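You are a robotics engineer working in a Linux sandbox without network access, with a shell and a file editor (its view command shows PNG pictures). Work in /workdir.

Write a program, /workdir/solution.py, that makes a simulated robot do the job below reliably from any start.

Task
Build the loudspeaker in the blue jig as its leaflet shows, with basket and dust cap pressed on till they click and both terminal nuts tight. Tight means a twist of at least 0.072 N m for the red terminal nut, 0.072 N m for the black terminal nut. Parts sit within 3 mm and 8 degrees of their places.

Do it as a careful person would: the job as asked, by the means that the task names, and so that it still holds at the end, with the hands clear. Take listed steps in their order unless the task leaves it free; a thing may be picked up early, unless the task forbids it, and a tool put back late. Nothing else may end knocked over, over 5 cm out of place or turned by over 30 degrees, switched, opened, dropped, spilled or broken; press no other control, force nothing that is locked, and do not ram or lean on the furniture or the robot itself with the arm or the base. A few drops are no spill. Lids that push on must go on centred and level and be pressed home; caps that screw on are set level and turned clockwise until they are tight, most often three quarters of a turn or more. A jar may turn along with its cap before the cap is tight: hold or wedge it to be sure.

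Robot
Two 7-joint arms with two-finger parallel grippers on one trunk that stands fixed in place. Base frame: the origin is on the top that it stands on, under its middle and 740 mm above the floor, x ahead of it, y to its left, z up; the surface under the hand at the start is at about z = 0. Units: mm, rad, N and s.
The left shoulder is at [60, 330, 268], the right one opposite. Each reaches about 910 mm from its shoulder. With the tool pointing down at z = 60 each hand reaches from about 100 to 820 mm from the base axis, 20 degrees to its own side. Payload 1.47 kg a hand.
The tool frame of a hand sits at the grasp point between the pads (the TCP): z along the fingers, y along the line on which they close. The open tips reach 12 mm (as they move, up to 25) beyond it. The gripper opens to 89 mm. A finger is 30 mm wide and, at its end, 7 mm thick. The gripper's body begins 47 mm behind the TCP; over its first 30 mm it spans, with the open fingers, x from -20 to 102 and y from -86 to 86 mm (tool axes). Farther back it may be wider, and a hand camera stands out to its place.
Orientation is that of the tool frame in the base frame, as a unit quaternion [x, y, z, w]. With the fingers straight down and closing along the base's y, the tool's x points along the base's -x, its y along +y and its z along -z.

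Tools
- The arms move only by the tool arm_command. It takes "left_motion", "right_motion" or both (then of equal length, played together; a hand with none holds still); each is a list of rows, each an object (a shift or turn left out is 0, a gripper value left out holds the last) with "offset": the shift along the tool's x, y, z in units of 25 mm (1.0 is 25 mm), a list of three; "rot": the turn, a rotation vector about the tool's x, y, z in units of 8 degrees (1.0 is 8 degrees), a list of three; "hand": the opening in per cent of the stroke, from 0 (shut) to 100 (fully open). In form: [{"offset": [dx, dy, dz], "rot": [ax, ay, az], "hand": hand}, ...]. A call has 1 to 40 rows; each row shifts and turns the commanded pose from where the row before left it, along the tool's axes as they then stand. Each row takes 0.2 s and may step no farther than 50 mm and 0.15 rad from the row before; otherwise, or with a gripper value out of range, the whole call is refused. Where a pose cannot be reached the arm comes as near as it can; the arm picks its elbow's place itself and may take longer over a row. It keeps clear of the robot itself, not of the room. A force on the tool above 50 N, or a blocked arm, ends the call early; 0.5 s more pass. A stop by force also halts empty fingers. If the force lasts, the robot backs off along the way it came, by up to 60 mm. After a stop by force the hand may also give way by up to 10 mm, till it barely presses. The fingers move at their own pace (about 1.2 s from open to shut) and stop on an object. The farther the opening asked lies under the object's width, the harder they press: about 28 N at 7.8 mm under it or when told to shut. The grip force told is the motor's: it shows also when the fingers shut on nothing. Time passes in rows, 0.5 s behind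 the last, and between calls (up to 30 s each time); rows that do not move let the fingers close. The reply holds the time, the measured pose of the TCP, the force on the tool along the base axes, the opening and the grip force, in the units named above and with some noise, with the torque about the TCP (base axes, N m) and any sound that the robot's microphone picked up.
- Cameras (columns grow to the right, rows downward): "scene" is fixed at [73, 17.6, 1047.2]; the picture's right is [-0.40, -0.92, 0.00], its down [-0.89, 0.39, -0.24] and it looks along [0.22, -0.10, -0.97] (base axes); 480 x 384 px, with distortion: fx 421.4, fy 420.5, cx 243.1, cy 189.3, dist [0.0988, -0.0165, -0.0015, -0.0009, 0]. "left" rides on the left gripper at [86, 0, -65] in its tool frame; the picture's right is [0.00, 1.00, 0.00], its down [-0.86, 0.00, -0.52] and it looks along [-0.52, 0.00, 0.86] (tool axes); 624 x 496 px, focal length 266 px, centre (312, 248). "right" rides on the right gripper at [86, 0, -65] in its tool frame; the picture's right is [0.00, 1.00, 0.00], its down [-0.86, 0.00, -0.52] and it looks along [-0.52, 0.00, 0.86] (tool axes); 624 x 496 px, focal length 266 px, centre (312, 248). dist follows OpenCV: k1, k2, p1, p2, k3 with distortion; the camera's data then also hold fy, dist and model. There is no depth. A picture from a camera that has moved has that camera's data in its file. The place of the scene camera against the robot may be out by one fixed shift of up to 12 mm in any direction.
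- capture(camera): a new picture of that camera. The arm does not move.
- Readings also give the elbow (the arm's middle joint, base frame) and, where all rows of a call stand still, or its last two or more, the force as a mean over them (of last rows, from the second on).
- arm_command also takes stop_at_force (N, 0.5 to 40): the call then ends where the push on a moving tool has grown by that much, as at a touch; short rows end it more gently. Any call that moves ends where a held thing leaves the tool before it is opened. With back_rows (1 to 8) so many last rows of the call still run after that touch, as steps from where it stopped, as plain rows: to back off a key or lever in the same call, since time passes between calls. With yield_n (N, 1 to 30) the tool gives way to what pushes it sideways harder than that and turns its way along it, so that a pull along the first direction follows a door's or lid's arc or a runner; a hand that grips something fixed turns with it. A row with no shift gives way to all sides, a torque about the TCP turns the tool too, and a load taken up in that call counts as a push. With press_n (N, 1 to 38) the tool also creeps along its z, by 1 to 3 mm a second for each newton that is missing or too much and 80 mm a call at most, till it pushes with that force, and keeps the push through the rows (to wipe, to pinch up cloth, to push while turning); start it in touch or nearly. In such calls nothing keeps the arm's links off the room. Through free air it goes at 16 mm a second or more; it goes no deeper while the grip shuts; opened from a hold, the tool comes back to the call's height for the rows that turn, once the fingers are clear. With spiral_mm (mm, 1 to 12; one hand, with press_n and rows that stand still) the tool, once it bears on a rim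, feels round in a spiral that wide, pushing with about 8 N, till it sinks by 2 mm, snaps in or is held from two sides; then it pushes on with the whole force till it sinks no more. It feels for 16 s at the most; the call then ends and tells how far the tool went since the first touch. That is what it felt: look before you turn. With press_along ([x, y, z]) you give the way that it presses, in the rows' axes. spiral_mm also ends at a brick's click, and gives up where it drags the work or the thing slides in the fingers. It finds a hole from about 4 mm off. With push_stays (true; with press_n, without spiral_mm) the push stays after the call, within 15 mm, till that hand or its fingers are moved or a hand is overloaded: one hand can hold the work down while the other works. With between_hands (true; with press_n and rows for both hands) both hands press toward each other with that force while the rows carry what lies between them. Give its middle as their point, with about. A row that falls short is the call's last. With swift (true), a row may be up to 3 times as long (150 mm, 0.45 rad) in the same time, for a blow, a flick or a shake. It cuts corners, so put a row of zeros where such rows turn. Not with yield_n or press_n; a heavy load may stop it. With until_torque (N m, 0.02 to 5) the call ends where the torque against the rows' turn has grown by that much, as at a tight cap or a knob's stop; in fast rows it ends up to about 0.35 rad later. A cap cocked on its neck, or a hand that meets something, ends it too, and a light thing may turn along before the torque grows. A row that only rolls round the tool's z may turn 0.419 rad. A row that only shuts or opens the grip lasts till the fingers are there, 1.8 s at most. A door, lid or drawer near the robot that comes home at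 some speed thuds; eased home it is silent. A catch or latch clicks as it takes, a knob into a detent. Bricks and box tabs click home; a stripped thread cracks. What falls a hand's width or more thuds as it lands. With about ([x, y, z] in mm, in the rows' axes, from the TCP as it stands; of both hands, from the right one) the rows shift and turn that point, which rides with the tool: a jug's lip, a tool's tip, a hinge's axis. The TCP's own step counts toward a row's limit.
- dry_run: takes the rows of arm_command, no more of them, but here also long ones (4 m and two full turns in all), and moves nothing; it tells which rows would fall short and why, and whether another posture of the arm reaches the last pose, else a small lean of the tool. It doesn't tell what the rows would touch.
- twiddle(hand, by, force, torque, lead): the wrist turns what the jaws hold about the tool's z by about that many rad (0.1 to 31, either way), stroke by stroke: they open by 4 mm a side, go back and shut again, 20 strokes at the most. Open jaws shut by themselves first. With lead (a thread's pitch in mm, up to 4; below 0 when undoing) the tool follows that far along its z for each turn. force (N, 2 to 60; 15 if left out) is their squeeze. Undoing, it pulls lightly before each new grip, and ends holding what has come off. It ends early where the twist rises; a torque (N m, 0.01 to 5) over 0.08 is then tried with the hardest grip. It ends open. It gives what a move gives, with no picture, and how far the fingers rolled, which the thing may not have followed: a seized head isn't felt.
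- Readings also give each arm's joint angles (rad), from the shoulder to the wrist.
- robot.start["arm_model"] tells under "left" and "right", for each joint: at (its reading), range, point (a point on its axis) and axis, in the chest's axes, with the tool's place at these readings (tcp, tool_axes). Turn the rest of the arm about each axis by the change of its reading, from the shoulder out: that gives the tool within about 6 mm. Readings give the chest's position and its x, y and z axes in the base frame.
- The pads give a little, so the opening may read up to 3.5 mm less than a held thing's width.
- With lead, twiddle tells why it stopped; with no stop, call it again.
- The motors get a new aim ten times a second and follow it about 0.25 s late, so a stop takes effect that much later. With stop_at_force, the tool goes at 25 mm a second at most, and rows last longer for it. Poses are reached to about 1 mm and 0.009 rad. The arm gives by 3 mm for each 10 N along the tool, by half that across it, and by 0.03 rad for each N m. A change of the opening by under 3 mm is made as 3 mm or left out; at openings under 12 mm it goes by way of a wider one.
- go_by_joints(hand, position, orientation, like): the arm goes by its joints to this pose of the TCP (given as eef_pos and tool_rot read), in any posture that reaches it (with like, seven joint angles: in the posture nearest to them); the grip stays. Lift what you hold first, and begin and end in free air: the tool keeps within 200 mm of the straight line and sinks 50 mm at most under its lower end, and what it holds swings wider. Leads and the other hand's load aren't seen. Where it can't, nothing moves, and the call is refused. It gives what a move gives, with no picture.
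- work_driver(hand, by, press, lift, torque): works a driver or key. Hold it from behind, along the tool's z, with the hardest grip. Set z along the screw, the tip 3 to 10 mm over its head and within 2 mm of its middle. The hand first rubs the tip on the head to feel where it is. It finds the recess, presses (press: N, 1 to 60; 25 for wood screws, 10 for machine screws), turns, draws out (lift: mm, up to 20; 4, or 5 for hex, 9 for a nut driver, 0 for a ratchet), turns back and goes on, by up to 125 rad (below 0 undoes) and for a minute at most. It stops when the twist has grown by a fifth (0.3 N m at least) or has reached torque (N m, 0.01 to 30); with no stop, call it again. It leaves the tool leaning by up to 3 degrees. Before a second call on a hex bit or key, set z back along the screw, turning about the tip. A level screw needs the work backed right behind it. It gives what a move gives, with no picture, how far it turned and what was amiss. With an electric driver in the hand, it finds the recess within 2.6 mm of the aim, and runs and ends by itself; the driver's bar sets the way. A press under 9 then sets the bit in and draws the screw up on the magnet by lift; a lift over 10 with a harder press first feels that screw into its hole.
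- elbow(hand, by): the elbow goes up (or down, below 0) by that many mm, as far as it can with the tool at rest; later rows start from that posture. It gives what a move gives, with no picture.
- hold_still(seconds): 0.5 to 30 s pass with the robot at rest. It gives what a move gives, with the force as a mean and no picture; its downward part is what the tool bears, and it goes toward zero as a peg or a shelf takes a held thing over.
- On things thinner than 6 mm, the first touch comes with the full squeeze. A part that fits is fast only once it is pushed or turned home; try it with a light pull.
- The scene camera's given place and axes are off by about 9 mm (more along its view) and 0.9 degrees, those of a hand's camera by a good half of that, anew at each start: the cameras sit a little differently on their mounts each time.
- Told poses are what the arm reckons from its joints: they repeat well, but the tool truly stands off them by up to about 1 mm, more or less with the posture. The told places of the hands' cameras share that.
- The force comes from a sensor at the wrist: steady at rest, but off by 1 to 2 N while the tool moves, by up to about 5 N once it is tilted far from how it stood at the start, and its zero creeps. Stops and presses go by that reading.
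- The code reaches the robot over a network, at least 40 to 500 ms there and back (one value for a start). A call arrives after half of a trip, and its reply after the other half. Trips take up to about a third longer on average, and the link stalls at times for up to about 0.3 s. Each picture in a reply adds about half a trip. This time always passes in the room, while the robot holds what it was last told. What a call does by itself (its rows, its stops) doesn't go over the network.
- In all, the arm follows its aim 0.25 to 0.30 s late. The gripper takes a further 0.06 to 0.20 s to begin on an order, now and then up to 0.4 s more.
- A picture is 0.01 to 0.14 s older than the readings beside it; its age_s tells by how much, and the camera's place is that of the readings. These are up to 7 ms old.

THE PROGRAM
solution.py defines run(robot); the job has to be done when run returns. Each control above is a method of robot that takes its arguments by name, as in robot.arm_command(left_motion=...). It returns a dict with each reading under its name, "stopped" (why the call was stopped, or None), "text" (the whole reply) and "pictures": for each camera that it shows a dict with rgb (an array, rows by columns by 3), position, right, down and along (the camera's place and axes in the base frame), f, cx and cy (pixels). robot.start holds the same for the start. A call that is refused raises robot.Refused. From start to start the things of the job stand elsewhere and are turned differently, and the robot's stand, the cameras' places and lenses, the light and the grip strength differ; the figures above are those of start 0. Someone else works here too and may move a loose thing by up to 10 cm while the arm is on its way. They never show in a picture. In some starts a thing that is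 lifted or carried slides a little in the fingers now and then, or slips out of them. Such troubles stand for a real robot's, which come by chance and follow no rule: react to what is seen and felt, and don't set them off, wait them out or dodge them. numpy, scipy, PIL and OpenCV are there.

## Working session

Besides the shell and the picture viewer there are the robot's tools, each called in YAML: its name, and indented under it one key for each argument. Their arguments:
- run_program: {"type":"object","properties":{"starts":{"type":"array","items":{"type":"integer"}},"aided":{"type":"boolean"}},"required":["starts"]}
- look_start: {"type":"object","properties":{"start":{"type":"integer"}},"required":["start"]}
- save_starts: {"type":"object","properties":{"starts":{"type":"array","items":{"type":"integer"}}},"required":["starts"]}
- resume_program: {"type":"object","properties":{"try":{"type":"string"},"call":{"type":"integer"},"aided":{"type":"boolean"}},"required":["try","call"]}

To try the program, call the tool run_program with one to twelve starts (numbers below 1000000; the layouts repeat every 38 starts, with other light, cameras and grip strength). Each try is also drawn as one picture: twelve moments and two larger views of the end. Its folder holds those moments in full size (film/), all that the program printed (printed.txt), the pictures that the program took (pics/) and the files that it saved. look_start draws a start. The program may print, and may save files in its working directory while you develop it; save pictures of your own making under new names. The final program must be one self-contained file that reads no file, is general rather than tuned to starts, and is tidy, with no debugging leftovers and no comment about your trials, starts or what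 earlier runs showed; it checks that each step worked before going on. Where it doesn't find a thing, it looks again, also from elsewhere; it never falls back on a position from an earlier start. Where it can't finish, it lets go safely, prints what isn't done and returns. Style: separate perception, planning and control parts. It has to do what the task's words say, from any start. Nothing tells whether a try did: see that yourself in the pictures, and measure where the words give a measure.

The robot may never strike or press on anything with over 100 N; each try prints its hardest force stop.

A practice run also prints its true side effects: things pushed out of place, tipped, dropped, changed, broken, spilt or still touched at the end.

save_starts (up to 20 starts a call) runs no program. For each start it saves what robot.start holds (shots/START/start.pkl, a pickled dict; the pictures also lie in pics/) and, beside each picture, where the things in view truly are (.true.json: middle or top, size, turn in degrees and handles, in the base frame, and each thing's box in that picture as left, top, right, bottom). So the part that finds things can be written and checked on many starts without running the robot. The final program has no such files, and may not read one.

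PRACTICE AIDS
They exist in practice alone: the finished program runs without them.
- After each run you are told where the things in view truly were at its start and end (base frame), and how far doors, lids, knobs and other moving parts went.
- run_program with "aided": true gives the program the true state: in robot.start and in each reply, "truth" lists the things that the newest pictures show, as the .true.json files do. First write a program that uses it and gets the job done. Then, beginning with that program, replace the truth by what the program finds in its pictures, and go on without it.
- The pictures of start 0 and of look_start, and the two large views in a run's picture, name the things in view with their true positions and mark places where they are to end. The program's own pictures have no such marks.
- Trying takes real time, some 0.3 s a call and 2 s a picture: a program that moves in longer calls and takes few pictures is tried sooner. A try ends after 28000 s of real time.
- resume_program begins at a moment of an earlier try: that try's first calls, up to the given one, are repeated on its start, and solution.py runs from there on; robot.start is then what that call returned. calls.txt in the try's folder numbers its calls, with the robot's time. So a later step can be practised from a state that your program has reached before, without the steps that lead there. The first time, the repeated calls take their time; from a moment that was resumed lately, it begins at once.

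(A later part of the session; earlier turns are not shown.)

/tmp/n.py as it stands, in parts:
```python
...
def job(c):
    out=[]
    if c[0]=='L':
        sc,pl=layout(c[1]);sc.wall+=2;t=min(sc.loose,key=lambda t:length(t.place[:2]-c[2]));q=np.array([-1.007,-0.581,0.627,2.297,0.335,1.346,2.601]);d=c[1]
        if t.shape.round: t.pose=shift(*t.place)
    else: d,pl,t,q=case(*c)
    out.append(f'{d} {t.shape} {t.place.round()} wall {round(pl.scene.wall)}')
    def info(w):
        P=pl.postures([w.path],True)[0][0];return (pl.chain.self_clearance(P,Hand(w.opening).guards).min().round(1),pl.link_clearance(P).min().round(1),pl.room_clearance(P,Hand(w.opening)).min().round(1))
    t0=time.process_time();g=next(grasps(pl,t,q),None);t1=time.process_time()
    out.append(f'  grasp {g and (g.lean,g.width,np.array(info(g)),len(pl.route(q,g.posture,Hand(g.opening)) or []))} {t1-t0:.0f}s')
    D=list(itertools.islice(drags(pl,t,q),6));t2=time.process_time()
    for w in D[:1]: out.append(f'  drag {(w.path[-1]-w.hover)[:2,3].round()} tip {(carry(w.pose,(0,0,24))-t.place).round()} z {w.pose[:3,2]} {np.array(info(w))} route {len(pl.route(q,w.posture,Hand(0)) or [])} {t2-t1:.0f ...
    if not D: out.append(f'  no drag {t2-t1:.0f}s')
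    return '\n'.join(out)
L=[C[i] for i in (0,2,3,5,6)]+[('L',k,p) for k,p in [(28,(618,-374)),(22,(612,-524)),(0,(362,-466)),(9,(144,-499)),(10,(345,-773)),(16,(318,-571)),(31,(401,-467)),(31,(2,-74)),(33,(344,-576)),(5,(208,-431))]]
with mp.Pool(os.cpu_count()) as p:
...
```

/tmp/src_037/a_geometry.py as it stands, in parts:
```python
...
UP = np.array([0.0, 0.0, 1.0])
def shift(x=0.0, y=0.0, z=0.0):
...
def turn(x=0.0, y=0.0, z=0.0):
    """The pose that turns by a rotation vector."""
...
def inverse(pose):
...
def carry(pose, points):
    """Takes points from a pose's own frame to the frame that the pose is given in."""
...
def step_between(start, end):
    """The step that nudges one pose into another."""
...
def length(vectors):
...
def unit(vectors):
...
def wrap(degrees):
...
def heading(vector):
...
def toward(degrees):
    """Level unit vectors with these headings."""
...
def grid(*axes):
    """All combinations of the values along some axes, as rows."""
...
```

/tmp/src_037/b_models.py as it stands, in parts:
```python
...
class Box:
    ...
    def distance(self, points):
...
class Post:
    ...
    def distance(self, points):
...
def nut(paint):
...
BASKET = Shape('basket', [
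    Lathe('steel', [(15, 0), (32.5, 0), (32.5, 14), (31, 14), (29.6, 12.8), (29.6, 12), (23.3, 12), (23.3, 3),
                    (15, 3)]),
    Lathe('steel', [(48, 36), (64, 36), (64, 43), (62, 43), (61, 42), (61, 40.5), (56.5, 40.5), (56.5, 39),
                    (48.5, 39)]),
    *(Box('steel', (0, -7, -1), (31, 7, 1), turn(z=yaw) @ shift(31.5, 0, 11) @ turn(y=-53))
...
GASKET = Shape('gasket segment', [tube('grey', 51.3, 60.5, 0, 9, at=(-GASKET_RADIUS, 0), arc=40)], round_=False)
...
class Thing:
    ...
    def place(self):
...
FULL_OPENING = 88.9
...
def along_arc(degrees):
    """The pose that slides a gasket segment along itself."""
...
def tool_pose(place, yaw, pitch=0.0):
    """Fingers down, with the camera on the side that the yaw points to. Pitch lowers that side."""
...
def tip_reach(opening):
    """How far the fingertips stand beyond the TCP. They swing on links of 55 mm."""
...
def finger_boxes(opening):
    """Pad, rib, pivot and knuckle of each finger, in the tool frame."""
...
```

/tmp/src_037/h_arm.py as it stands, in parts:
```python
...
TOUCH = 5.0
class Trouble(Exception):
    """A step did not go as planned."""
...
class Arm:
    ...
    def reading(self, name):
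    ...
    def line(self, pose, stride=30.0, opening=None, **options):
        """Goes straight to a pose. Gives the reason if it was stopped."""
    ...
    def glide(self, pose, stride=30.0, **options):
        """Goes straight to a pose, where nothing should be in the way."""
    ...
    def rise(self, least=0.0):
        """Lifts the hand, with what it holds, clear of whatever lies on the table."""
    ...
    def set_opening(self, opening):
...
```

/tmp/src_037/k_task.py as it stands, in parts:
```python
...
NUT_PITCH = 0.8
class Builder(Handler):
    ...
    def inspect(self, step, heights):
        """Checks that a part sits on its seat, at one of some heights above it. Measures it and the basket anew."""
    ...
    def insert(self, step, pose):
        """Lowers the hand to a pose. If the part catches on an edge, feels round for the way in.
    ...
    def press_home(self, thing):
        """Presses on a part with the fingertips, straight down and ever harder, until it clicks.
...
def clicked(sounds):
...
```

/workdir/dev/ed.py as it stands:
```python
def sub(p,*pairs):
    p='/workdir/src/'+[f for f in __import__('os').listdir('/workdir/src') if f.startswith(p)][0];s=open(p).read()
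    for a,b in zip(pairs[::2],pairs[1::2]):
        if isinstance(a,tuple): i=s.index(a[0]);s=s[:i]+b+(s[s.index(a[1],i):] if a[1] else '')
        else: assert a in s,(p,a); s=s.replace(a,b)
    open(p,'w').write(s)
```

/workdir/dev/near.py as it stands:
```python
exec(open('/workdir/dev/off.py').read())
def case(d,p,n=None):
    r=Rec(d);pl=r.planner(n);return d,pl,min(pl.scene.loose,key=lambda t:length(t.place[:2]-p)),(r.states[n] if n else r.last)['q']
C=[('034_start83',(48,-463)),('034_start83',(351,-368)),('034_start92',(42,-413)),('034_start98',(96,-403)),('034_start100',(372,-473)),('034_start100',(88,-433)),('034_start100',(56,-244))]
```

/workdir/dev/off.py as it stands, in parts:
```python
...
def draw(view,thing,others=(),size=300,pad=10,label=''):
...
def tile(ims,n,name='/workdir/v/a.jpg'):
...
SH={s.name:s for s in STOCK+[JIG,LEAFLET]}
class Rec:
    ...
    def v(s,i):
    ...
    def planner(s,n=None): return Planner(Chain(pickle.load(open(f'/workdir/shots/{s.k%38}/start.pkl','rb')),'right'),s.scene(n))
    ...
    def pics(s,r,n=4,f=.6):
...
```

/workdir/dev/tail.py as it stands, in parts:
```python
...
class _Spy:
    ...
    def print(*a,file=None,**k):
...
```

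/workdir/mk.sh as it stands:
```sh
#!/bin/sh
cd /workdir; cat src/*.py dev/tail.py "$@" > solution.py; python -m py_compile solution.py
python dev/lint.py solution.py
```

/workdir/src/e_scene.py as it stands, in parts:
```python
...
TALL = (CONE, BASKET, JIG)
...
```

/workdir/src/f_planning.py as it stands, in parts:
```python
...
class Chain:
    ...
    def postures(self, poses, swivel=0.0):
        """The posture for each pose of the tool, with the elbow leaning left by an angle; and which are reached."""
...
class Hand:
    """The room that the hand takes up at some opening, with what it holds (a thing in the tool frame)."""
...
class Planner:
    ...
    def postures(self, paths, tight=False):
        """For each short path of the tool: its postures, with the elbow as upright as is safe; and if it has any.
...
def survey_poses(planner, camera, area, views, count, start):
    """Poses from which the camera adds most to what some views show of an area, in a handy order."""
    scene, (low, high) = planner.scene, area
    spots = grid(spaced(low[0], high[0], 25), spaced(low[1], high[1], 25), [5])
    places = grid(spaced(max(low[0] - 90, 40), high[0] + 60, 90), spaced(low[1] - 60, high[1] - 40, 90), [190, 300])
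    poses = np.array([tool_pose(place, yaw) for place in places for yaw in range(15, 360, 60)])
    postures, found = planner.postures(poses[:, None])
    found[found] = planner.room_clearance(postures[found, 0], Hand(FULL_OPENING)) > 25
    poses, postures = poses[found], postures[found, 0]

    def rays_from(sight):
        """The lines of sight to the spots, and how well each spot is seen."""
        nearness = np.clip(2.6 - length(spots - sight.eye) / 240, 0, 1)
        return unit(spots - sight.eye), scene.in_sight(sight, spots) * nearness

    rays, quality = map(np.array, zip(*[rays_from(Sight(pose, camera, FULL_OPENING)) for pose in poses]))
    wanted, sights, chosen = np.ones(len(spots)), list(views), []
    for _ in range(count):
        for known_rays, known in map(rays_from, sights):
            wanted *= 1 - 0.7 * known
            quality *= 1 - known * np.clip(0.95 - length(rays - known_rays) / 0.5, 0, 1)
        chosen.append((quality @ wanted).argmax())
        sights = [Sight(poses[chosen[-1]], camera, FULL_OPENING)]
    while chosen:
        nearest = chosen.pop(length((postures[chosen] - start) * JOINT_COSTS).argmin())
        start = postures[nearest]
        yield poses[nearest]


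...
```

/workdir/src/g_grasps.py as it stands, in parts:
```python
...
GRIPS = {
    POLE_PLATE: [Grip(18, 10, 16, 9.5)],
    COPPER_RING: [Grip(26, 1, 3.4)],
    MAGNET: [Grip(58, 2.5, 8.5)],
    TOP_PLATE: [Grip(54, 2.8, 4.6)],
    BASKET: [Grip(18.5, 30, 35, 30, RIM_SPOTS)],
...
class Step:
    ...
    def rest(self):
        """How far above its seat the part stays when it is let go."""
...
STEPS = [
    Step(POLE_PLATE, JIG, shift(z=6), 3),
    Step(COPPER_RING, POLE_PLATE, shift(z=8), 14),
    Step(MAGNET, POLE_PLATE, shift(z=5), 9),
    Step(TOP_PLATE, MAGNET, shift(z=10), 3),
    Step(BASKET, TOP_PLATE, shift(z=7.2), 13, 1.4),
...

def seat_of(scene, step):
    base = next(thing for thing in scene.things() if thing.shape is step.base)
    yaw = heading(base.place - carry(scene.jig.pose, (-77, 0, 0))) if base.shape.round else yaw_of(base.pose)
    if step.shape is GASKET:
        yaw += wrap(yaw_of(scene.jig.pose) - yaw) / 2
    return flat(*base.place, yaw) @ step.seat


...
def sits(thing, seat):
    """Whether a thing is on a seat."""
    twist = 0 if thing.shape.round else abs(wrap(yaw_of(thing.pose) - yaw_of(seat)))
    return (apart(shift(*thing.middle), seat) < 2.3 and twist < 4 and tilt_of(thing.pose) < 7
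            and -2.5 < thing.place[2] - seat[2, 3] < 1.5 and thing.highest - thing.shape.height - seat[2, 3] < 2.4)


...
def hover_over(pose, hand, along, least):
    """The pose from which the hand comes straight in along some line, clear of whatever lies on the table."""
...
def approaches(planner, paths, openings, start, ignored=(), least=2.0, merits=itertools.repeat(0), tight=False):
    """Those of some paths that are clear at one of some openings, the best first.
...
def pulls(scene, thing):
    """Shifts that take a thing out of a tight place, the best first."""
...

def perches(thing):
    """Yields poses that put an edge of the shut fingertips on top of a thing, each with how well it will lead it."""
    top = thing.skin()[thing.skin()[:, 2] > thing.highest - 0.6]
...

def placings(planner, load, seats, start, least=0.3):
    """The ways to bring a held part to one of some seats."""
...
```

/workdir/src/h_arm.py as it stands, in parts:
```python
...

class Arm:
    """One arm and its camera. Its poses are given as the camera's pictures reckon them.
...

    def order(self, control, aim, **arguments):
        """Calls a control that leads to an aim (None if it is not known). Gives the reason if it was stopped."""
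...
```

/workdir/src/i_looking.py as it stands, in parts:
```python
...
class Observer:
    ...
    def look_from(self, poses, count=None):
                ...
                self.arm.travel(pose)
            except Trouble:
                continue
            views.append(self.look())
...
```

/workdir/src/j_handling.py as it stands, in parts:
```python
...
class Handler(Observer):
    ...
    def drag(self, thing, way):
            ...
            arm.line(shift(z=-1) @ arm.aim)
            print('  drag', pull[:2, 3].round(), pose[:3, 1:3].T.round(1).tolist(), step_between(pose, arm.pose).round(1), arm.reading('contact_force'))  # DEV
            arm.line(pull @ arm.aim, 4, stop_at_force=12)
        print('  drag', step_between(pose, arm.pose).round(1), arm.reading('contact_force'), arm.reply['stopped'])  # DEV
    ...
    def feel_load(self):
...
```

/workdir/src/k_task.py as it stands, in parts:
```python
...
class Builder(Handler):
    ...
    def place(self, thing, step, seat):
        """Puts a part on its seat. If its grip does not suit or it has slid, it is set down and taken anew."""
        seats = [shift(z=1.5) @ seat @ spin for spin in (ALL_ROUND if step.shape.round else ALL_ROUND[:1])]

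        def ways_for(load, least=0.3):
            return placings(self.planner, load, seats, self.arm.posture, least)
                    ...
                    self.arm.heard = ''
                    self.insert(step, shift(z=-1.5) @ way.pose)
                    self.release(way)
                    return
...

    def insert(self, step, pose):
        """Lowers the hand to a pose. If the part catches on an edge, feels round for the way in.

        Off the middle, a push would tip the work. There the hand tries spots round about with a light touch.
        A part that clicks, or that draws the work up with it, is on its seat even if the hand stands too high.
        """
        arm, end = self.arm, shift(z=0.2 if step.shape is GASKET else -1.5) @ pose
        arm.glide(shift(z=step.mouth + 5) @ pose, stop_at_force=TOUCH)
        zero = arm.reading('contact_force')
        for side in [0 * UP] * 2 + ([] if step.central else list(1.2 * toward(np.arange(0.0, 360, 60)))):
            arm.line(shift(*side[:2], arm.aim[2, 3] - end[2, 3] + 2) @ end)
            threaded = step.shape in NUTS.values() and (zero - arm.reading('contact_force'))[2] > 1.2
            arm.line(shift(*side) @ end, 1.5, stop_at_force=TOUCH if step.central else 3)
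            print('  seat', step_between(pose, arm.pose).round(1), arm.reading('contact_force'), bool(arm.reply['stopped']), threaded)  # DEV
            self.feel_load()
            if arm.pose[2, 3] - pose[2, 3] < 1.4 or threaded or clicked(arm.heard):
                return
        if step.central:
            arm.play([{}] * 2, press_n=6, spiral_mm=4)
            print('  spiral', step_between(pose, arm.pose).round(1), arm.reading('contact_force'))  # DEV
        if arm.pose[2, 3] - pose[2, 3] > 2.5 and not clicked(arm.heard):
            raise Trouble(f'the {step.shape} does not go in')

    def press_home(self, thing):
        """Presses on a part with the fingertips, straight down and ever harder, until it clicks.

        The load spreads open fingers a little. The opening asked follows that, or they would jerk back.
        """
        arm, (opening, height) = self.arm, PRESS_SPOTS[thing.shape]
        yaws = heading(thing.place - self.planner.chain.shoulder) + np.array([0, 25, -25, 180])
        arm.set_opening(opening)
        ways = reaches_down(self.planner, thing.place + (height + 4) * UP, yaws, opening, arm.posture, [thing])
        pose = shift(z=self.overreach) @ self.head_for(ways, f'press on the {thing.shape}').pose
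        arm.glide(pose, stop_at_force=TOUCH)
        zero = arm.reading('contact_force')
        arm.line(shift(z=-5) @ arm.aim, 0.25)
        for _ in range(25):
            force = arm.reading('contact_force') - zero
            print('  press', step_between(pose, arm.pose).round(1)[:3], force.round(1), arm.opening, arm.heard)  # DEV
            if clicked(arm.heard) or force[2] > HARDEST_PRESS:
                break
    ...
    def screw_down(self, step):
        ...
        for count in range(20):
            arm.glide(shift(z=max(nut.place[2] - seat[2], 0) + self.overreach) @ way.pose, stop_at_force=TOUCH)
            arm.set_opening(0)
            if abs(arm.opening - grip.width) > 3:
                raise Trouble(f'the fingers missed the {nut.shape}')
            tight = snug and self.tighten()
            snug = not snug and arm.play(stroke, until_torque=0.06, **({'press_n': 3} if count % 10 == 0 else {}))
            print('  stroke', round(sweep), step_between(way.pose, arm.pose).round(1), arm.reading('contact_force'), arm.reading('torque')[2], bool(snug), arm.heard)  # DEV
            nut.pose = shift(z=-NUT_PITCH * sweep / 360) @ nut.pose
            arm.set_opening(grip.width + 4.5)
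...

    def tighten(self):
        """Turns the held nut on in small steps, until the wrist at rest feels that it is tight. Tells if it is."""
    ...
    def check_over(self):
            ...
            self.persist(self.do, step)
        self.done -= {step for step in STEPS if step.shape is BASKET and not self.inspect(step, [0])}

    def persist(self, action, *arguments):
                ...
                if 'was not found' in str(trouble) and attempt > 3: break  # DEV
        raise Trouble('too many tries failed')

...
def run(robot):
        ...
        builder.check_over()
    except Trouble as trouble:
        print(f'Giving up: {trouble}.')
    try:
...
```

```bash
cd /workdir && python - <<'EOF'
exec(open('/workdir/dev/ed.py').read())
sub('g_', ('def perches(', 'def placings('), '''def on_edge(side, lean, spin):
    """A pose of the shut hand that leans to some side, with the lowest edge of its fingertips on the origin."""
    pose = turn(z=side) @ turn(y=lean) @ tool_pose((0, 0, 0), spin)
    tips = carry(pose, grid((-15, 15), (-7, 7), [tip_reach(0)]))
    return shift(*-tips[np.argsort(tips[:, 2])[:2]].mean(0)) @ pose


def perches(thing):
    """Yields poses that put the ends of the pads on top of a thing, each with how well it will lead it."""
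    top = thing.skin()[thing.skin()[:, 2] > thing.highest - 0.6]
    along = [(thing.pose @ along_arc(angle))[:3, 3] for angle in (0, 18, -18, 32, -32)]
    for side, lean, spin in grid(range(0, 360, 10), range(12, 63, 10), (0, 180)):
        across = [thing.middle + reach * toward(side) for reach in (-3, 3)]
        for rank, spot in enumerate(along if thing.shape is GASKET else across):
            point = top[length((top - spot)[:, :2]).argmin()]
            yield shift(*point) @ on_edge(side, lean, spin), -rank - abs(lean - 35) / 8


def hooks(thing, pull):
    """Yields poses that put the fingertips just behind a thing, each with how well it will lead it."""
    skin, fingers, ahead = thing.skin()[::3], finger_boxes(0)[:4], unit(pull)
    middle = np.r_[skin.mean(0)[:2], max(thing.highest - 4.5, thing.lowest + 1.5)]
    skews, side = ((0, 15, -15, 180), 12) if thing.shape.round else (range(-90, 91, 30), 25)
    backs = np.arange(0, thing.shape.radius + 20)[:, None] * ahead
    for lean, skew, spin, aside in grid((20, 34, 47), skews, range(0, 360, 90), (0, side, -side)):
        pose = shift(*middle + aside * np.cross(UP, ahead)) @ on_edge(heading(pull) + skew, lean, spin)
        gaps = np.min([box.distance(carry(inverse(pose), skin + backs[:, None])) for box in fingers], 0)
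        if gaps.min() < 0 < gaps[-1].min() - 2:
            clear = np.flatnonzero(gaps.min(1) < 2)[-1] + 1
            glancing = thing.shape.round * abs(wrap(heading(middle - skin[gaps[clear].argmin()]) - heading(pull)))
            yield shift(*-backs[clear]) @ pose, -abs(skew) / 20 - abs(aside) / 8 - lean / 8 - glancing / 3


def drags(planner, thing, start, ignored=()):
    """Yields the ways to draw a low thing out of a tight place: with the fingertips on its top, or else behind it."""
    def ways(contacts, *shifts):
        ends = [(hover_over(pose, hand, -pose[:3, 2], 40), pose) for pose, _ in contacts]
        paths = [(hover, pose, *(shift(*part) @ pose for part in shifts), *(shift(*last) @ hover for last in shifts[-1:]))
                 for hover, pose in ends]
        return approaches(planner, paths, [0], start, [thing, *ignored], 1.0, [merit for _, merit in contacts], True)

    hand, shifts = Hand(0), [] if thing.shape in TALL else pulls(planner.scene, thing)
    on_top = [(way.pose, way.merit) for way in ways(list(perches(thing)) if shifts else [])[:60]]
    for behind, pull in itertools.product((False, True), shifts):
        yield from ways(list(hooks(thing, pull)) if behind else on_top, *np.linspace(pull / 4, pull, 4))


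''')
EOF
sed -i 's/z {w.pose\[:3,2\]}/y {w.pose[:3,1]} z {w.pose[:3,2]}/' /tmp/n.py; sed -i "s/(5,(208,-431))\]\]/(5,(208,-431)),(30,(-23,-183)),(28,(615,-456))]]/" /tmp/n.py;  OMP_NUM_THREADS=1 OPENBLAS_NUM_THREADS=1 python /tmp/n.py | grep -v grasp | paste - - | tr -s ' '
```

```text
034_start83 gasket segment [ 52. -458. -0.] wall -544	 drag [125. 0.] tip [ 7. -10. 22.] y [ 0. 1. -0.] z [-0.88 0. -0.47] [24.6 11.9 19.8] route 2 7s
034_start92 gasket segment [ 43. -418. -0.] wall -592	 drag [ 63. -108.] tip [-23. 4. 22.] y [-0. -1. -0.] z [ 0.88 -0. -0.47] [5.7 5.9 5.7] route 6 4s
034_start98 black nut [ 97. -403. 0.] wall -592	 drag [85. 0.] tip [-31. -11. 13.] y [-0.66 0.18 0.73] z [-0.71 0.19 -0.68] [ 6.6 14.2 4.2] route 1 26s
034_start100 gasket segment [ 87. -428. 0.] wall -489	 drag [125. 0.] tip [23. 4. 22.] y [-0.17 0.98 -0. ] z [-0.87 -0.15 -0.47] [13.6 6.1 13.6] route 2 4s
034_start100 gasket segment [ 56. -251. 0.] wall -489	 drag [ 62. 108.] tip [-33. 4. 22.] y [-0.77 0.64 -0. ] z [-0.57 -0.68 -0.47] [10.4 12.2 10.4] route 3 8s
28 black nut [ 618. -374. 0.] wall -493	 drag [-125. 0.] tip [ 6. 1. 24.] y [ 0.17 -0.98 -0. ] z [ 0.78 0.14 -0.62] [33.8 6.3 0.4] route 5 34s
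22 dust cap [ 612. -524. 0.] wall -593	 no drag 0s
0 gasket segment [ 362. -466. 0.] wall -493	 drag [42. 74.] tip [ 25. -13. 19.] y [ 0.87 -0.5 0. ] z [-0.33 -0.58 -0.74] [166.4 17.7 0.4] route 3 6s
9 gasket segment [ 144. -499. 0.] wall -543	 drag [96. 80.] tip [-14. 30. 17.] y [ 0. -1. 0.] z [-0.53 -0. -0.85] [19.6 4.8 19.6] route 2 5s
10 black collar [ 345. -773. 0.] wall -793	 no drag 35s
16 red collar [ 318. -571. 0.] wall -593	 drag [10. 54.] tip [-4. -4. 20.] y [-0.77 0.64 -0. ] z [-0.51 -0.6 -0.62] [159.8 67.8 5.6] route 2 2s
31 gasket segment [ 401. -467. 0.] wall -493	 drag [15. 26.] tip [13. -2. 15.] y [ 1. -0. 0.] z [ 0. -0.37 -0.93] [41.6 33. 8.5] route 3 5s
31 black nut [ 2. -74. 0.] wall -493	 drag [ 65. -55.] tip [ 5. 3. 24.] y [ 0.5 -0.87 -0. ] z [ 0.68 0.39 -0.62] [41.8 19.5 9.1] route 9 6s
33 gasket segment [ 344. -576. 0.] wall -593	 drag [-10. 54.] tip [-28. 2. 21.] y [-1. 0. -0.] z [-0. -0.79 -0.62] [74.3 74.3 9.5] route 2 5s
5 gasket segment [ 208. -431. 0.] wall -493	 drag [42. 35.] tip [-9. -7. 17.] y [-0.64 0.77 0. ] z [-0.41 -0.34 -0.85] [52.5 12.7 18.3] route 2 5s
30 red collar [ 59. -157. 0.] wall -493	 drag [15. 26.] tip [-12. -10. 16.] y [ 0.64 -0.77 0. ] z [-0.41 -0.34 -0.85] [67.1 29.9 17.5] route 3 3s
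28 gasket segment [ 614. -462. 0.] wall -493	 drag [-42. 35.] tip [-22. 1. 17.] y [0.87 0.5 0. ] z [ 0.26 -0.46 -0.85] [170. 25.5 8. ] route 4 4s
```

```bash
cd /workdir && python - <<'EOF'
exec(open('/workdir/dev/ed.py').read())
sub('g_', "max(thing.highest - 4.5, thing.lowest + 1.5)]", "max(thing.highest - 3.5, thing.lowest + 4.5)]")
sub('j_', "            print('  drag', pull", "        print('  drag', pull", "            arm.line(pull @ arm.aim, 4", "        arm.line(pull @ arm.aim, 4")
EOF
./pr 038_start107 130 | grep -E -A36 -m1 -e '--- red nut' | tail -23; ./pr 038_start107 130 | grep -E 'built|^basket|jig' | head -12; echo; ./pr 038_start83 130 | grep -E 'built|^basket|prepared|jig|Trouble' | cut -c1-70 | paste - -; python - <<'EOF'
exec(open('/workdir/dev/off.py').read())
r=Rec('038_start107');N=[n for n in r.notes if n[0]=='built' and n[1]=='red nut'];ims=[]
for tag,name,pose,vs,m,o in N[-1:]: ims+=[draw(r.v(i),Thing(SH[name],pose),[],250,40,f'{i}') for i in vs]
r=Rec('038_start83');N=[n for n in r.notes if n[0]=='built' and n[1]=='basket']
for tag,name,pose,vs,m,o in N[2:3]: ims+=[draw(r.v(i),Thing(SH[name],pose),[],260,10,f'{i}') for i in vs]
tile(ims,4)
EOF
```

```text
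basket [1.5 0.4 29 -0.1 -0.6 0.5] 0.77
built red nut [2.8 -0.5 -0.8 -0.1 -0.5 0] 0.32 False
basket [1.5 0.5 29 0 -0.4 0.3] 0.77
built red nut [2.8 -0.9 -0.7 -0.1 -0.4 0] 0.26 False
basket [1.5 0.4 29 0 -0.5 0.3] 0.78
built red nut [-1.2 0.3 -1.1 0.6 0.1 0] 0.32 True
Trouble: the red nut does not sit right.
--- red nut 713.8 420
found red nut [386 322 13.] 90 0.84
either way [92.76 5.64 0.43] [92.26 5.47 0.44] [85.56 5.19 0.43] [88.38 5.01 0.43]
locate red nut [0 -3.1 3.7 2.1 1.8 -0.1] [386.3 319.3 16.3] 0.43
Trouble: the red nut is not where it was.
found red nut [389 320 0.] 0 0.7
--- red nut 795.1 472
either way [0 -0.15 0.4] [180 0.1 0.44]
locate red nut [3.3 -4 12.1 180 0 0] [391.8 316.1 12.1] 0.44
Trouble: the red nut is not where it was.
Trouble: not enough values to unpack (expected 2, got 0).
Traceback (most recent call last):
--- red nut 816.0 486
found red nut [387 323 12.] 89 0.8
either way [89.52 2.5 0.49] [90.51 1.41 0.5] [86.79 5.93 0.44] [90.24 1.14 0.43]
locate red nut [-0.7 -1.5 -0.4 -101 148.9 0] [386 321.8 11.7] 0.5
jig [0.6, np.float64(0.87), np.float64(0.58)]
built pole plate [-0.1 0.3 0.5 -0.4 -0.7 0] 0.9 True
built copper ring [-0.2 -0.2 0.3 0.3 0.2 0] 0.92 True
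built ring magnet [0.5 0.5 0.7 1 0.2 0] 0.88 True
built top plate [0 -0.5 0.2 1 0.5 0] 0.88 True
built basket [0.7 0.2 0.7 -0.3 0.1 0] 0.81 True
built basket [0.1 -0.1 0.8 -0.4 -0.4 -0.2] 0.76 True
basket [0.9 -0.1 29.1 0.1 -0.4 -0.3] 0.78
built black collar [0.1 -0.4 0.7 0.1 -0.2 0] 0.94 True
basket [1.3 0.3 29 0 -0.4 -0.7] 0.8
built red collar [0.4 -0.1 0.7 -0.2 -0.6 0] 0.95 True
basket [1.5 0.4 29 -0.1 -0.6 0.5] 0.77

jig [0.6, np.float64(0.82), np.float64(0.59)]	prepared [gasket segment] 0.4 [0.6 -0.6 0] [9 7.1 -8.9 0.1 0.4 -0.2]
built pole plate [0.5 0.6 0.2 -0.2 0.2 0] 0.99 True	built copper ring [-0.3 -0.2 0.6 -0.1 0.6 0] 0.81 True
built ring magnet [-0.1 0.4 -0.4 0 0.3 0] 0.8 True	built top plate [0.4 0 0.2 -1.2 -0.3 0] 0.9 True
built basket [-2.3 -2.4 0 0 -0.1 -2.4] 0.75 False	built basket [-2.4 -2.5 0 -0.1 -0.1 -2.3] 0.74 False
built basket [-2.4 -2.4 -0.1 0 0 -2.4] 0.76 False	Trouble: the basket does not sit right.
built basket [-1.7 -0.9 0 -0.1 -0.1 -1.1] 0.71 True	built basket [-2.1 -1.3 0.1 0.1 0 -1.5] 0.72 False
built basket [-2.1 -1.4 0.1 0 0 -1.4] 0.74 False	built basket [-2.3 -1.4 -0.2 0.1 0.1 -1.5] 0.74 False
basket [-0.9 -0.4 28.4 0 -0.1 -0.8] 0.73	built black collar [-0.7 -0.1 -1.5 0.4 1.9 0] 0.96 True
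basket [-0.8 -0.3 28.5 -0.2 0.1 -0.8] 0.74	built red collar [0 0.4 -0.7 0.7 0.2 0] 0.96 True
basket [-0.8 -0.3 28.6 0 0.1 -1.2] 0.72	built red nut [-0.2 -0.9 -0.9 -1 0.5 0] 0.9 True
basket [-1.7 -1.1 28.8 -0.1 0.3 -1.6] 0.78	built red nut [0 -0.4 -0.9 0 0.4 0] 0.92 True
basket [-1.7 -0.7 28.5 0.1 0.2 -1.3] 0.74	built black nut [0.1 -0.4 -0.8 -0.5 0 0] 0.88 True
basket [-1.5 -1.3 28.6 0 0.2 -1.8] 0.72	built black nut [0.3 -0.2 -1.3 0.1 -0.1 0] 0.92 True
basket [-1.1 -1.5 28.4 0 0 -1.9] 0.71	built spider [-0.4 1.3 -1.3 -0.9 -1.6 0] 0.83 True
basket [-1.3 -0.8 28.5 0 -0.1 -1.1] 0.71	built cone [0.4 -0.4 -1.2 0.3 0.3 0] 0.98 True
basket [-1.1 -0.5 28.8 0.3 -0.3 -1.1] 0.82	built dust cap [0.3 0.7 -0.8 -0.9 0.9 0] 0.58 True
basket [-1.6 -0.3 28.7 0.4 0.1 -1.1] 0.77	built dust cap [0.8 0.4 -0.1 0.2 0.3 0] 0.59 True
basket [-1.5 -0.4 28.5 0.1 -0.1 -1.1] 0.78	built gasket segment [0.6 0 -0.5 -0.3 -1.6 1.1] 0.81 True
basket [-1.4 -0.8 28.2 -0.4 0 -1] 0.83	built gasket segment [0.6 1.6 1.2 2.3 -4.8 1.4] 0.65 False
basket [-1.4 -0.8 28.3 -0.4 0 -1.1] 0.83	built gasket segment [-0.2 -0.2 -0.8 1.8 -0.3 0.1] 0.71 True
basket [-1.5 -0.7 28.5 -0.1 0 -1] 0.75	built gasket segment [-0.1 -0.6 -1 -0.6 -2.5 -1.2] 0.75 True
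basket [-1.1 -1.1 29.1 -0.2 -0.3 -1] 0.77	built gasket segment [-0.5 0.3 -0.9 -1.1 0 0] 0.81 True
basket [-1.4 -0.4 28.5 0.2 0 -0.9] 0.78	built gasket segment [-0.4 -0.6 -1.8 -1.1 -1.5 3.1] 0.68 True
basket [-1.5 -0.5 28.4 -0.1 -0.2 -0.8] 0.78	built gasket segment [-1.3 0 0 2.5 -0.1 0.7] 0.72 True
basket [-2.3 -0.7 28.8 0 0.3 -1.3] 0.7	built gasket segment [0.2 -0.2 -1.4 -0.3 0.3 -0.3] 0.83 True
built basket [-1.8 -1.9 0.6 0 -1 -1.7] 0.76 False	built basket [-1.7 -1.7 0.7 0.3 -1 -1.8] 0.82 False
built basket [-1.7 -1.9 0.5 -0.2 -0.9 -1.7] 0.77 False	
```

View /workdir/v/a.jpg

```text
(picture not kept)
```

```bash
cd /workdir && n=$(grep -B3 -m1 'seat \[ 0.3  0.5  5.7' runs/038_start107/log.txt | grep -o '^[0-9]*' | tail -1); ./lg 038_start107 $((n-3)) $((n+8)) 200; python - <<'EOF'
exec(open('/workdir/dev/off.py').read())
r=Rec('038_start107');r.pics([85,86,87,88],2,.8)
EOF
```

```text
#   load 20.3 [-0.8  0.2 -0.   0.   0.   0. ] 0.6
376 ac {(1,{[0.001,-0.007,0.806],}),'stop_at_force': 5.0} -> 650.3 [209.1,-114.9,127.2] [0.6,0.6,-0.7] [-0.06,0.11,0.0] 20.3 27.7 []
377 ac {(1,{[-0.0,-0.0,-0.08],})} -> 651.2 [209.4,-114.6,129.2] [0.5,0.5,-0.9] [-0.05,0.08,0.01] 20.3 28.1 []
378 ac {(14,{[0.0,0.0,0.056],}),'stop_at_force': 3} -> 654.1 [209.4,-114.2,116.8] [0.3,-0.2,-0.7] [-0.01,0.08,0.0] 20.3 27.8 ["stopped in row 11: force's line,as far along as the tool got"]
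#   seat [ 0.3 -0.2 -0.7] True False
379 ac {(1,{[-0.0,-0.0,-0.08],})} -> 655.0 [209.2,-114.4,118.8] [0.4,0.7,-0.9] [-0.09,0.08,0.0] 20.3 27.3 []
380 ac {(7,{[0.0,0.0,0.053],}),'stop_at_force': 3} -> 656.7 [208.4,-114.9,115.6] [0.2,0.3,0.1] [-0.11,0.08,0.0] 20.3 28.0 ["stopped in row 5: force's line,as far along as the tool got"]
#   seat [-0.7 -0.2  4.5 -0.  -0.3  0. ] [0.2 0.3 0.1] True False
381 ac {(1,{[0.023,-0.042,-0.08],})} -> 657.6 [211.1,-115.0,117.6] [0.3,0.1,-0.9] [0.01,0.07,0.0] 20.3 27.9 []
382 ac {(6,{[0.0,0.0,0.053],}),'stop_at_force': 3} -> 659.6 [210.0,-115.0,111.7] [0.2,0.3,0.0] [-0.04,0.05,0.0] 20.3 27.4 ["stopped in row 6: force's line,as far along as the tool got"]
#   seat [ 0.9 -0.3  0.6 -0.1 -0.1  0. ] [0.2 0.3 0. ] True False
383 ac {(1,{'hand': 30.934})} -> 660.9 [210.0,-115.0,111.7] [0.3,0.4,-0.4] [-0.04,0.05,0.0] 27.6 0.0 []
384 ac {(3,{[-0.002,-0.001,-0.478],})} -> 662.2 [209.6,-114.8,148.5] [0.2,0.4,-0.8] [-0.04,0.04,0.0] 27.6 0.1 []
```

View /workdir/v/a.jpg

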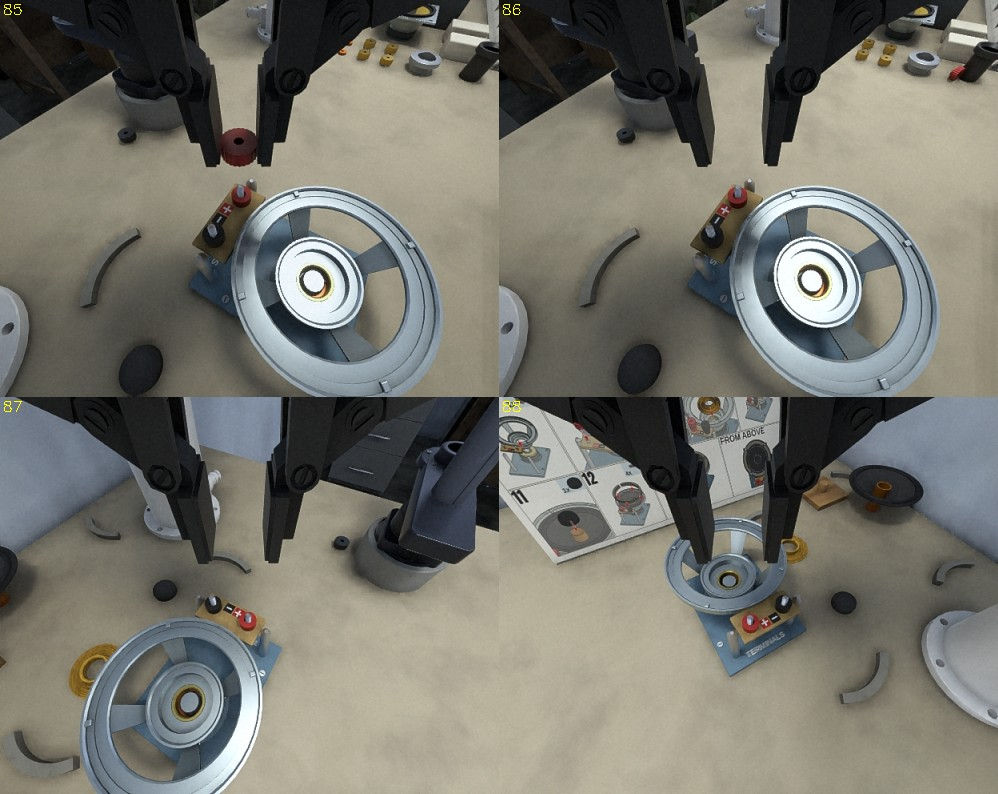

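```bash
cd /workdir && cat > /tmp/s.py <<'EOF'
import glob,re,numpy as np
np.set_printoptions(precision=2,suppress=True,linewidth=200)
N={};A=[]
F=lambda l:[float(x) for x in re.findall(r'-?\d+\.?\d*',l)]
for f in sorted(glob.glob('runs/0[23][1458]_*/log.txt')):
    T=''.join(l for l in open(f) if l[0]=='#')
    for m in re.finditer(r'#   down (.*?) lean.*\n(?:#   grip.*\n)?#   load (.*)\n((?:#   seat.*\n)+)(?:#   spiral.*\n)?(?:#   basket.*\n)?(.*)',T):
        S=[F(l) for l in m[3].strip().split('\n')];k=m[1].split()[-1] if 'nut' in m[1] or 'collar' in m[1] else m[1];N.setdefault(k,[]).append(len(S))
        if k=='nut' and 'built' in m[4] and len(S)==1: A.append(F(m[2])[1:3]+S[0][:3]+F(m[4])[:3])
        if len(S)>1 and k in('nut','collar','gasket segment'): print(f[5:-8],m[1],F(m[2])[1:3],[s[:3] for s in S][:5],m[4][-12:])
print({k:(len(v),sum(x>1 for x in v)) for k,v in N.items()});A=np.array(A);print(A.mean(0),A.std(0),A.min(0),A.max(0),sep='\n')
EOF
python /tmp/s.py; sed -n '/^def refine/,/^def [a-z_]*(/p' src/c_vision.py
```

```text
028_start39 black collar [0.6, 0.0] [[0.0, 0.2, 6.2], [-0.2, 0.1, -0.8]] . ] 0.9 True
028_start51 black collar [0.1, 0.0] [[-0.1, 0.6, 6.8], [0.0, 0.4, -0.6]]  ] 0.98 True
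031_start83 black collar [-3.6, -0.3] [[0.3, -0.0, 6.7], [0.2, -0.0, -0.6]]  ] 0.84 True
031_start85 red nut [-0.2, -0.1] [[0.6, 0.5, 4.4], [0.8, 0.7, 4.2], [1.3, 0.2, 4.9], [1.0, 0.8, 4.8], [-0.1, 0.5, 0.9]]  ] 0.85 True
031_start85 black nut [-0.4, -0.2] [[0.2, 0.5, 3.8], [0.3, 0.1, 0.3]]  ] 0.89 True
031_start86 red collar [-0.1, 0.1] [[-0.1, 0.1, 7.5], [0.3, 0.2, -1.8]]  ] 0.93 True
031_start87 red collar [0.2, -0.2] [[0.2, 0.2, 6.8], [-0.0, -0.1, -1.4]]  ] 0.93 True
031_start92 red nut [-1.2, 0.1] [[0.4, -0.0, 2.7], [0.6, 0.5, 2.7], [0.9, -0.2, 2.8], [1.1, 0.5, 3.0], [-0.0, 0.6, 3.7]] s not go in.
031_start92 red nut [-0.0, -0.1] [[0.1, 0.4, 16.3], [-0.3, 0.5, 15.2], [1.0, 0.1, 13.8], [0.4, 1.3, 14.4], [-0.4, 1.4, 14.5]] s not go in.
031_start92 red nut [-0.4, -0.0] [[0.5, 0.2, 10.0], [0.6, -0.0, 9.8], [1.0, 0.2, 9.6], [0.7, 1.0, 9.8], [-0.1, 1.1, 9.7]] s not go in.
034_start83 red nut [0.3, -0.1] [[0.2, 0.1, 3.3], [0.2, 0.2, 0.4]] . ] 0.9 True
034_start83 black nut [-2.6, -0.4] [[0.2, 0.0, 1.5], [0.2, 0.5, 1.3]]  ] 0.74 True
034_start93 black collar [0.0, -0.1] [[0.4, -0.1, 7.2], [0.4, -0.2, -0.8]]  ] 0.99 True
034_start93 black nut [-0.3, -0.1] [[-0.0, -0.1, 3.0], [0.4, 0.5, 0.3]]  ] 0.86 True
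038_start102 black collar [0.2, -0.0] [[-0.2, -0.1, 7.1], [0.3, -0.3, -0.7]]  ] 0.99 True
038_start106 black nut [-1.2, -0.0] [[0.2, -0.5, 3.3], [0.3, -0.2, 0.2]]  ] 0.84 True
038_start107 red nut [-0.8, 0.2] [[0.3, 0.5, 5.7], [-0.7, -0.2, 4.5], [0.9, -0.3, 0.6]] ] 0.32 False
038_start83 black nut [-0.3, -0.1] [[-0.0, 0.1, 2.3], [0.2, -0.5, -0.7]]  ] 0.88 True
038_start92 black collar [-0.4, 0.1] [[-0.2, 0.1, 6.0], [0.0, -0.1, -1.8]]  ] 0.92 True
038_start92 black nut [0.1, 0.1] [[0.3, -0.0, 3.4], [0.5, 0.1, 0.8]]  ] 0.93 True
{'pole plate': (42, 0), 'copper ring': (42, 1), 'ring magnet': (42, 1), 'top plate': (42, 0), 'basket': (44, 7), 'collar': (82, 8), 'nut': (75, 12), 'spider': (32, 0), 'cone': (33, 13), 'dust cap': (32, 3), 'gasket segment': (106, 0)}
[-0.22  0.01  0.04  0.1   0.8   0.1  -0.02  0.77]
[0.59 0.14 0.29 0.32 0.79 0.61 0.29 0.36]
[-2.2 -0.4 -0.8 -0.4 -2.3 -0.2 -0.9 -0.9]
[0.6 0.3 0.7 1.1 4.1 4.8 0.5 1.4]
def refine(thing, views, others=(), span=0.0, rise=0.5, tilt=0.0, reaches=(3, 2, 1.5, 1.5)):
    """Fits a thing to some views. Gives the fitted thing and the share of its outline that they bear out.

    Span is how far to search sideways; rise and tilt are how much its height and its tilt may be out.
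    """
    outlines, turnable = outlines_of(thing, views, others), not thing.shape.round or abs(thing.pose[2, 2]) < 0.7
    if outlines and span:
        turns = np.degrees(np.linspace(-span, span, 7) / 60) if turnable else [0]
        thing = Thing(thing.shape, search(outlines, thing.pose, span, max(1.0, span / 7), turns))
        outlines = outlines_of(thing, views, others) if span > 4 else outlines
    if not outlines:
        return thing, 0.0

    def fit_from(start):
        step = settle(outlines, lambda values: [nudged(start, values)] * len(outlines),
                      [3, 3, rise, tilt, tilt, 4 * turnable], reaches)
        supports = [outline.support(nudged(start, step)) for outline in outlines]
        return Thing(thing.shape, nudged(start, step)), np.average(supports, weights=[o.share for o in outlines])

    fit = fit_from(thing.pose)
    if thing.shape is GASKET and span:
        fit = fit_from(fit[0].pose @ along_arc(arc_offset(fit[0], [outline.view for outline in outlines], others)))
    return fit


def arc_offset(gasket, views, others):
```

```bash
cd /workdir && python - <<'EOF'
exec(open('/workdir/dev/ed.py').read())
sub('k_', ('    def insert(', '    def press_home('), '''    def insert(self, step, pose):
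        """Lowers the hand to a pose. If the part catches on an edge, feels round for the way in.

        A part that clicks is on its seat even if the hand stands too high.
        """
        arm, end = self.arm, shift(z=-1.5 if step.central else 0.2) @ pose
        arm.glide(shift(z=step.mouth + 5) @ pose, stop_at_force=TOUCH)
        for _ in range(2):
            arm.line(shift(z=arm.aim[2, 3] - end[2, 3] + 2) @ end)
            arm.line(end, 1.5, stop_at_force=TOUCH if step.central else 3)
            print('  seat', step_between(pose, arm.pose).round(1), arm.reading('contact_force'), bool(arm.reply['stopped']))  # DEV
            self.feel_load()
            if arm.pose[2, 3] - pose[2, 3] < 1.4 or clicked(arm.heard):
                return
        if step.central:
            arm.play([{}] * 2, press_n=6, spiral_mm=4)
            print('  spiral', step_between(pose, arm.pose).round(1), arm.reading('contact_force'))  # DEV
        if arm.pose[2, 3] - pose[2, 3] > 2.5 and not clicked(arm.heard):
            raise Trouble(f'the {step.shape} does not go in')

    def slip_on(self, step, pose):
        """Lowers the held part over its stud, trying spots round about while it stands on the stud's tip.

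        The work tips under a light push, so depth proves nothing. Eased back, a part that is on stops bearing on the
        work while it is still below the tip; or it draws the work up with it.
        """
        arm, mouth = self.arm, shift(z=step.mouth - step.proud) @ pose
        arm.glide(shift(z=7) @ mouth, stop_at_force=TOUCH)
        zero = arm.bearing()
        for side in (0 * UP, 0 * UP, *1.2 * toward(np.arange(0.0, 360, 60))):
            arm.line(shift(*side[:2], 3) @ mouth)
            arm.line(shift(*side[:2], -5.5) @ mouth, 1.5, stop_at_force=TOUCH)
            print('  stud', step_between(mouth, arm.pose).round(1)[:3], arm.reading('contact_force'), zero, bool(arm.reply['stopped']))  # DEV
            self.feel_load()
            while arm.aim[2, 3] < mouth[2, 3] + 2:
                arm.line(shift(z=1.5) @ arm.aim)
                if arm.bearing() - zero < (0.45 if arm.aim[2, 3] < mouth[2, 3] - 2 else -1.2):
                    print('  on', step_between(mouth, arm.pose).round(1)[:3], arm.reading('contact_force'))  # DEV
                    arm.line(shift(*side) @ pose, 1.5, stop_at_force=TOUCH)
                    return
                print('  eased', step_between(mouth, arm.pose).round(1)[:3], arm.reading('contact_force'))  # DEV
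        raise Trouble(f'the {step.shape} does not go on its stud')

''', "                    self.insert(step, shift(z=-1.5) @ way.pose)\n", "                    lower(step, shift(z=-1.5) @ way.pose)\n",
"ALL_ROUND[:1])]\n", "ALL_ROUND[:1])]\n        lower = self.insert if step.central or step.shape is GASKET else self.slip_on\n",
"max(nut.place[2] - seat[2], 0) + self.overreach", "max(nut.place[2] - seat[2], 0) / 2 + self.overreach",
"""            if abs(arm.opening - grip.width) > 3:
                raise Trouble(f'the fingers missed the {nut.shape}')
""", "            self.feel_nut(nut)\n",
"            nut.pose = shift(z=-NUT_PITCH", "            self.feel_nut(nut)\n            nut.pose = shift(z=-NUT_PITCH",
"    def tighten(self):", '''    def feel_nut(self, nut):
        """Checks that the fingers hold a nut. If they do not, lets go and checks that the work is still in the jig."""
        arm, width = self.arm, GRIPS[nut.shape][0].width
        if abs(arm.opening - width) > 3:
            arm.set_opening(FULL_OPENING if arm.opening > width else width)
            arm.rise(30)
            if not self.inspect(BASKET_STEP, [0]):
                raise Mishap('the work no longer sits in the jig')
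            raise Trouble(f'the fingers missed the {nut.shape}')

    def tighten(self):''',
"        self.done -= {step for step in STEPS if step.shape is BASKET and not self.inspect(step, [0])}\n", "        if not self.inspect(BASKET_STEP, [0]):\n            self.done.discard(BASKET_STEP)\n",
"raise Trouble('too many tries failed')", "raise Mishap('too many tries failed')",
"    except Trouble as trouble:\n        print(f'Giving up", "    except (Trouble, Mishap) as trouble:\n        print(f'Giving up",
"    except Trouble:\n        print('The hand could", "    except Mishap:\n        print('The hand could",
"                raise Mishap('the work no longer", "                self.done.discard(BASKET_STEP)\n                raise Mishap('the work no longer")
sub('h_', 'class Arm:', '''class Mishap(Exception):
    """Something went wrong that another try will not mend."""


class Arm:''', "    def order(self", '''    def bearing(self):
        """The upward force on the hand at rest."""
        self.play([{}] * 4, self.aim)
        return self.reading('contact_force')[2]

    def order(self''')
sub('g_', "\n\ndef seat_of(", "BASKET_STEP = next(step for step in STEPS if step.shape is BASKET)\n\n\ndef seat_of(",
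'''    """Whether a thing is on a seat."""
''', '''    """Whether a thing is on a seat. The basket may take the parts under it along, as far as their play allows."""
    play = 3.8 if thing.shape is BASKET else 2.3
''', "seat) < 2.3 and twist", "seat) < play and twist")
sub('f_', "    poses, postures = poses[found], postures[found, 0]\n", "    poses, postures = poses[found], postures[found, 0]\n    if not found.any():\n        return\n")
EOF
./mk.sh; grep -n -B2 -A2 "^BASKET_STEP" src/g_grasps.py; for d in 038_start92 038_start105 038_start106 038_start102 038_start100 038_start83; do ./pr $d 100 | grep -A16 -m1 -e '--- dust cap' | grep -E '^(seat|spiral|press|built dust)' | sed -E 's/built dust cap/B/; s/ (-?[0-9.]+ ){2}-?[0-9.]+\] \[/] [/' | tr '\n' '|'; echo; done
```

```text
99-    *(Step(GASKET, BASKET, turn(z=side) @ shift(GASKET_RADIUS, 0, 40.2), 5) for side in (180, 90, 0, 270)),
100-]
101:BASKET_STEP = next(step for step in STEPS if step.shape is BASKET)
102-
103-
seat [0.5 0.1 -0.6] [-0.3 -0.2 1.3] True False|B [-0.3 -0.2 -0.2 -1.3 0.9 0] 0.73 True|press [-0.2 -0.3 -3.8] [0.1 0.3 0.2] 0.0 |press [0.9 0.5 -4.7] [-0.8 -0.3 2.5] 0.0 snap|B [0.3 0 1.1 -0.1 0.9 0] 0.7 True|
seat [-0.1 0.1 -0.3] [-0.2 -0.3 1] True False|B [-0.9 0.9 -0.8 2.2 1.2 0] 0.77 True|press [-0.3 -0.3 -4.7] [0.2 -0.1 0] 0.0 |press [0.9 0.5 -5] [0.7 0 1.1] 0.0 snap|B [-0.2 0.4 1 -0.4 1.2 0] 0.85 True|
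seat [0.5 -0.1 -0.4] [-0.4 0.8 1.7] False False|B [0.3 0.8 0.1 1 1.2 0] 0.73 True|press [-0.2 0.2 -4.2] [0 -0.3 -0.2] 0.0 snap|B [0.7 0.3 0.9 -1.4 0.9 0] 0.87 True|seat [0.1 0.4 -0.1] [-0.5 0.5 0.2] False False|
seat [0.2 -0.2 -0.5] [0.5 0.5 1.1] False False|B [-0.2 0.5 -1 1.6 1 0] 0.8 True|press [0.3 -0.2 -3.6] [0.3 0 -0.2] 0.0 |press [0.5 -0.2 -4.9] [0.3 -0.1 2.1] 0.0 |press [0.5 0.3 -5] [-0.5 -0.7 4.6] 0.0 |press [0.4 0.3 -5.1] [-0.4 -1.4 8.3] 0.0 |press [0.3 0.3 -5.9] [-1.3 -1.9 8.9] 0.0 snap|B [-0.4 0.6 0.1 -1.2 0.9 0] 0.76 True|
seat [-0.2 0.8 -0.5] [0.2 0.5 0] False False|B [-0.4 1.1 -0.3 0.8 0.2 0] 0.61 True|press [0.4 0.7 -3.8] [-0.1 0.2 -0.1] 0.0 |press [-0.1 0.3 -5.1] [0 -0.2 2.1] 0.0 |press [0.2 0.4 -5.2] [-0.4 -0.2 4.5] 0.0 |press [0.6 0.3 -5.4] [-1 -0.7 8.8] 0.0 |press [0.2 0 -6.2] [0.2 -0.7 9.2] 0.0 snap|B [-0.3 0.1 -0.4 -1.5 0.6 0] 0.77 True|
seat [-0.4 -0.2 -2.1] [-1 -0.5 0.5] False False|B [0.3 0.7 -0.8 -0.9 0.9 0] 0.58 True|press [-0.2 -0.1 -4.2] [0.1 -0.1 0.2] 0.0 |press [-0.2 -0.1 -5.1] [0 0.2 0] 0.0 |press [0.2 0 -6.5] [0.4 0.3 2.1] 0.0 |press [0.6 0.2 -6.6] [-0.4 -0.1 4.9] 0.0 |press [0.7 0.2 -6.7] [-1.1 -0.5 9] 0.0 |press [0.3 0.4 -7.7] [0.7 -1.8 8.6] 0.0 snap|B [0.8 0.4 -0.1 0.2 0.3 0] 0.59 True|
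```

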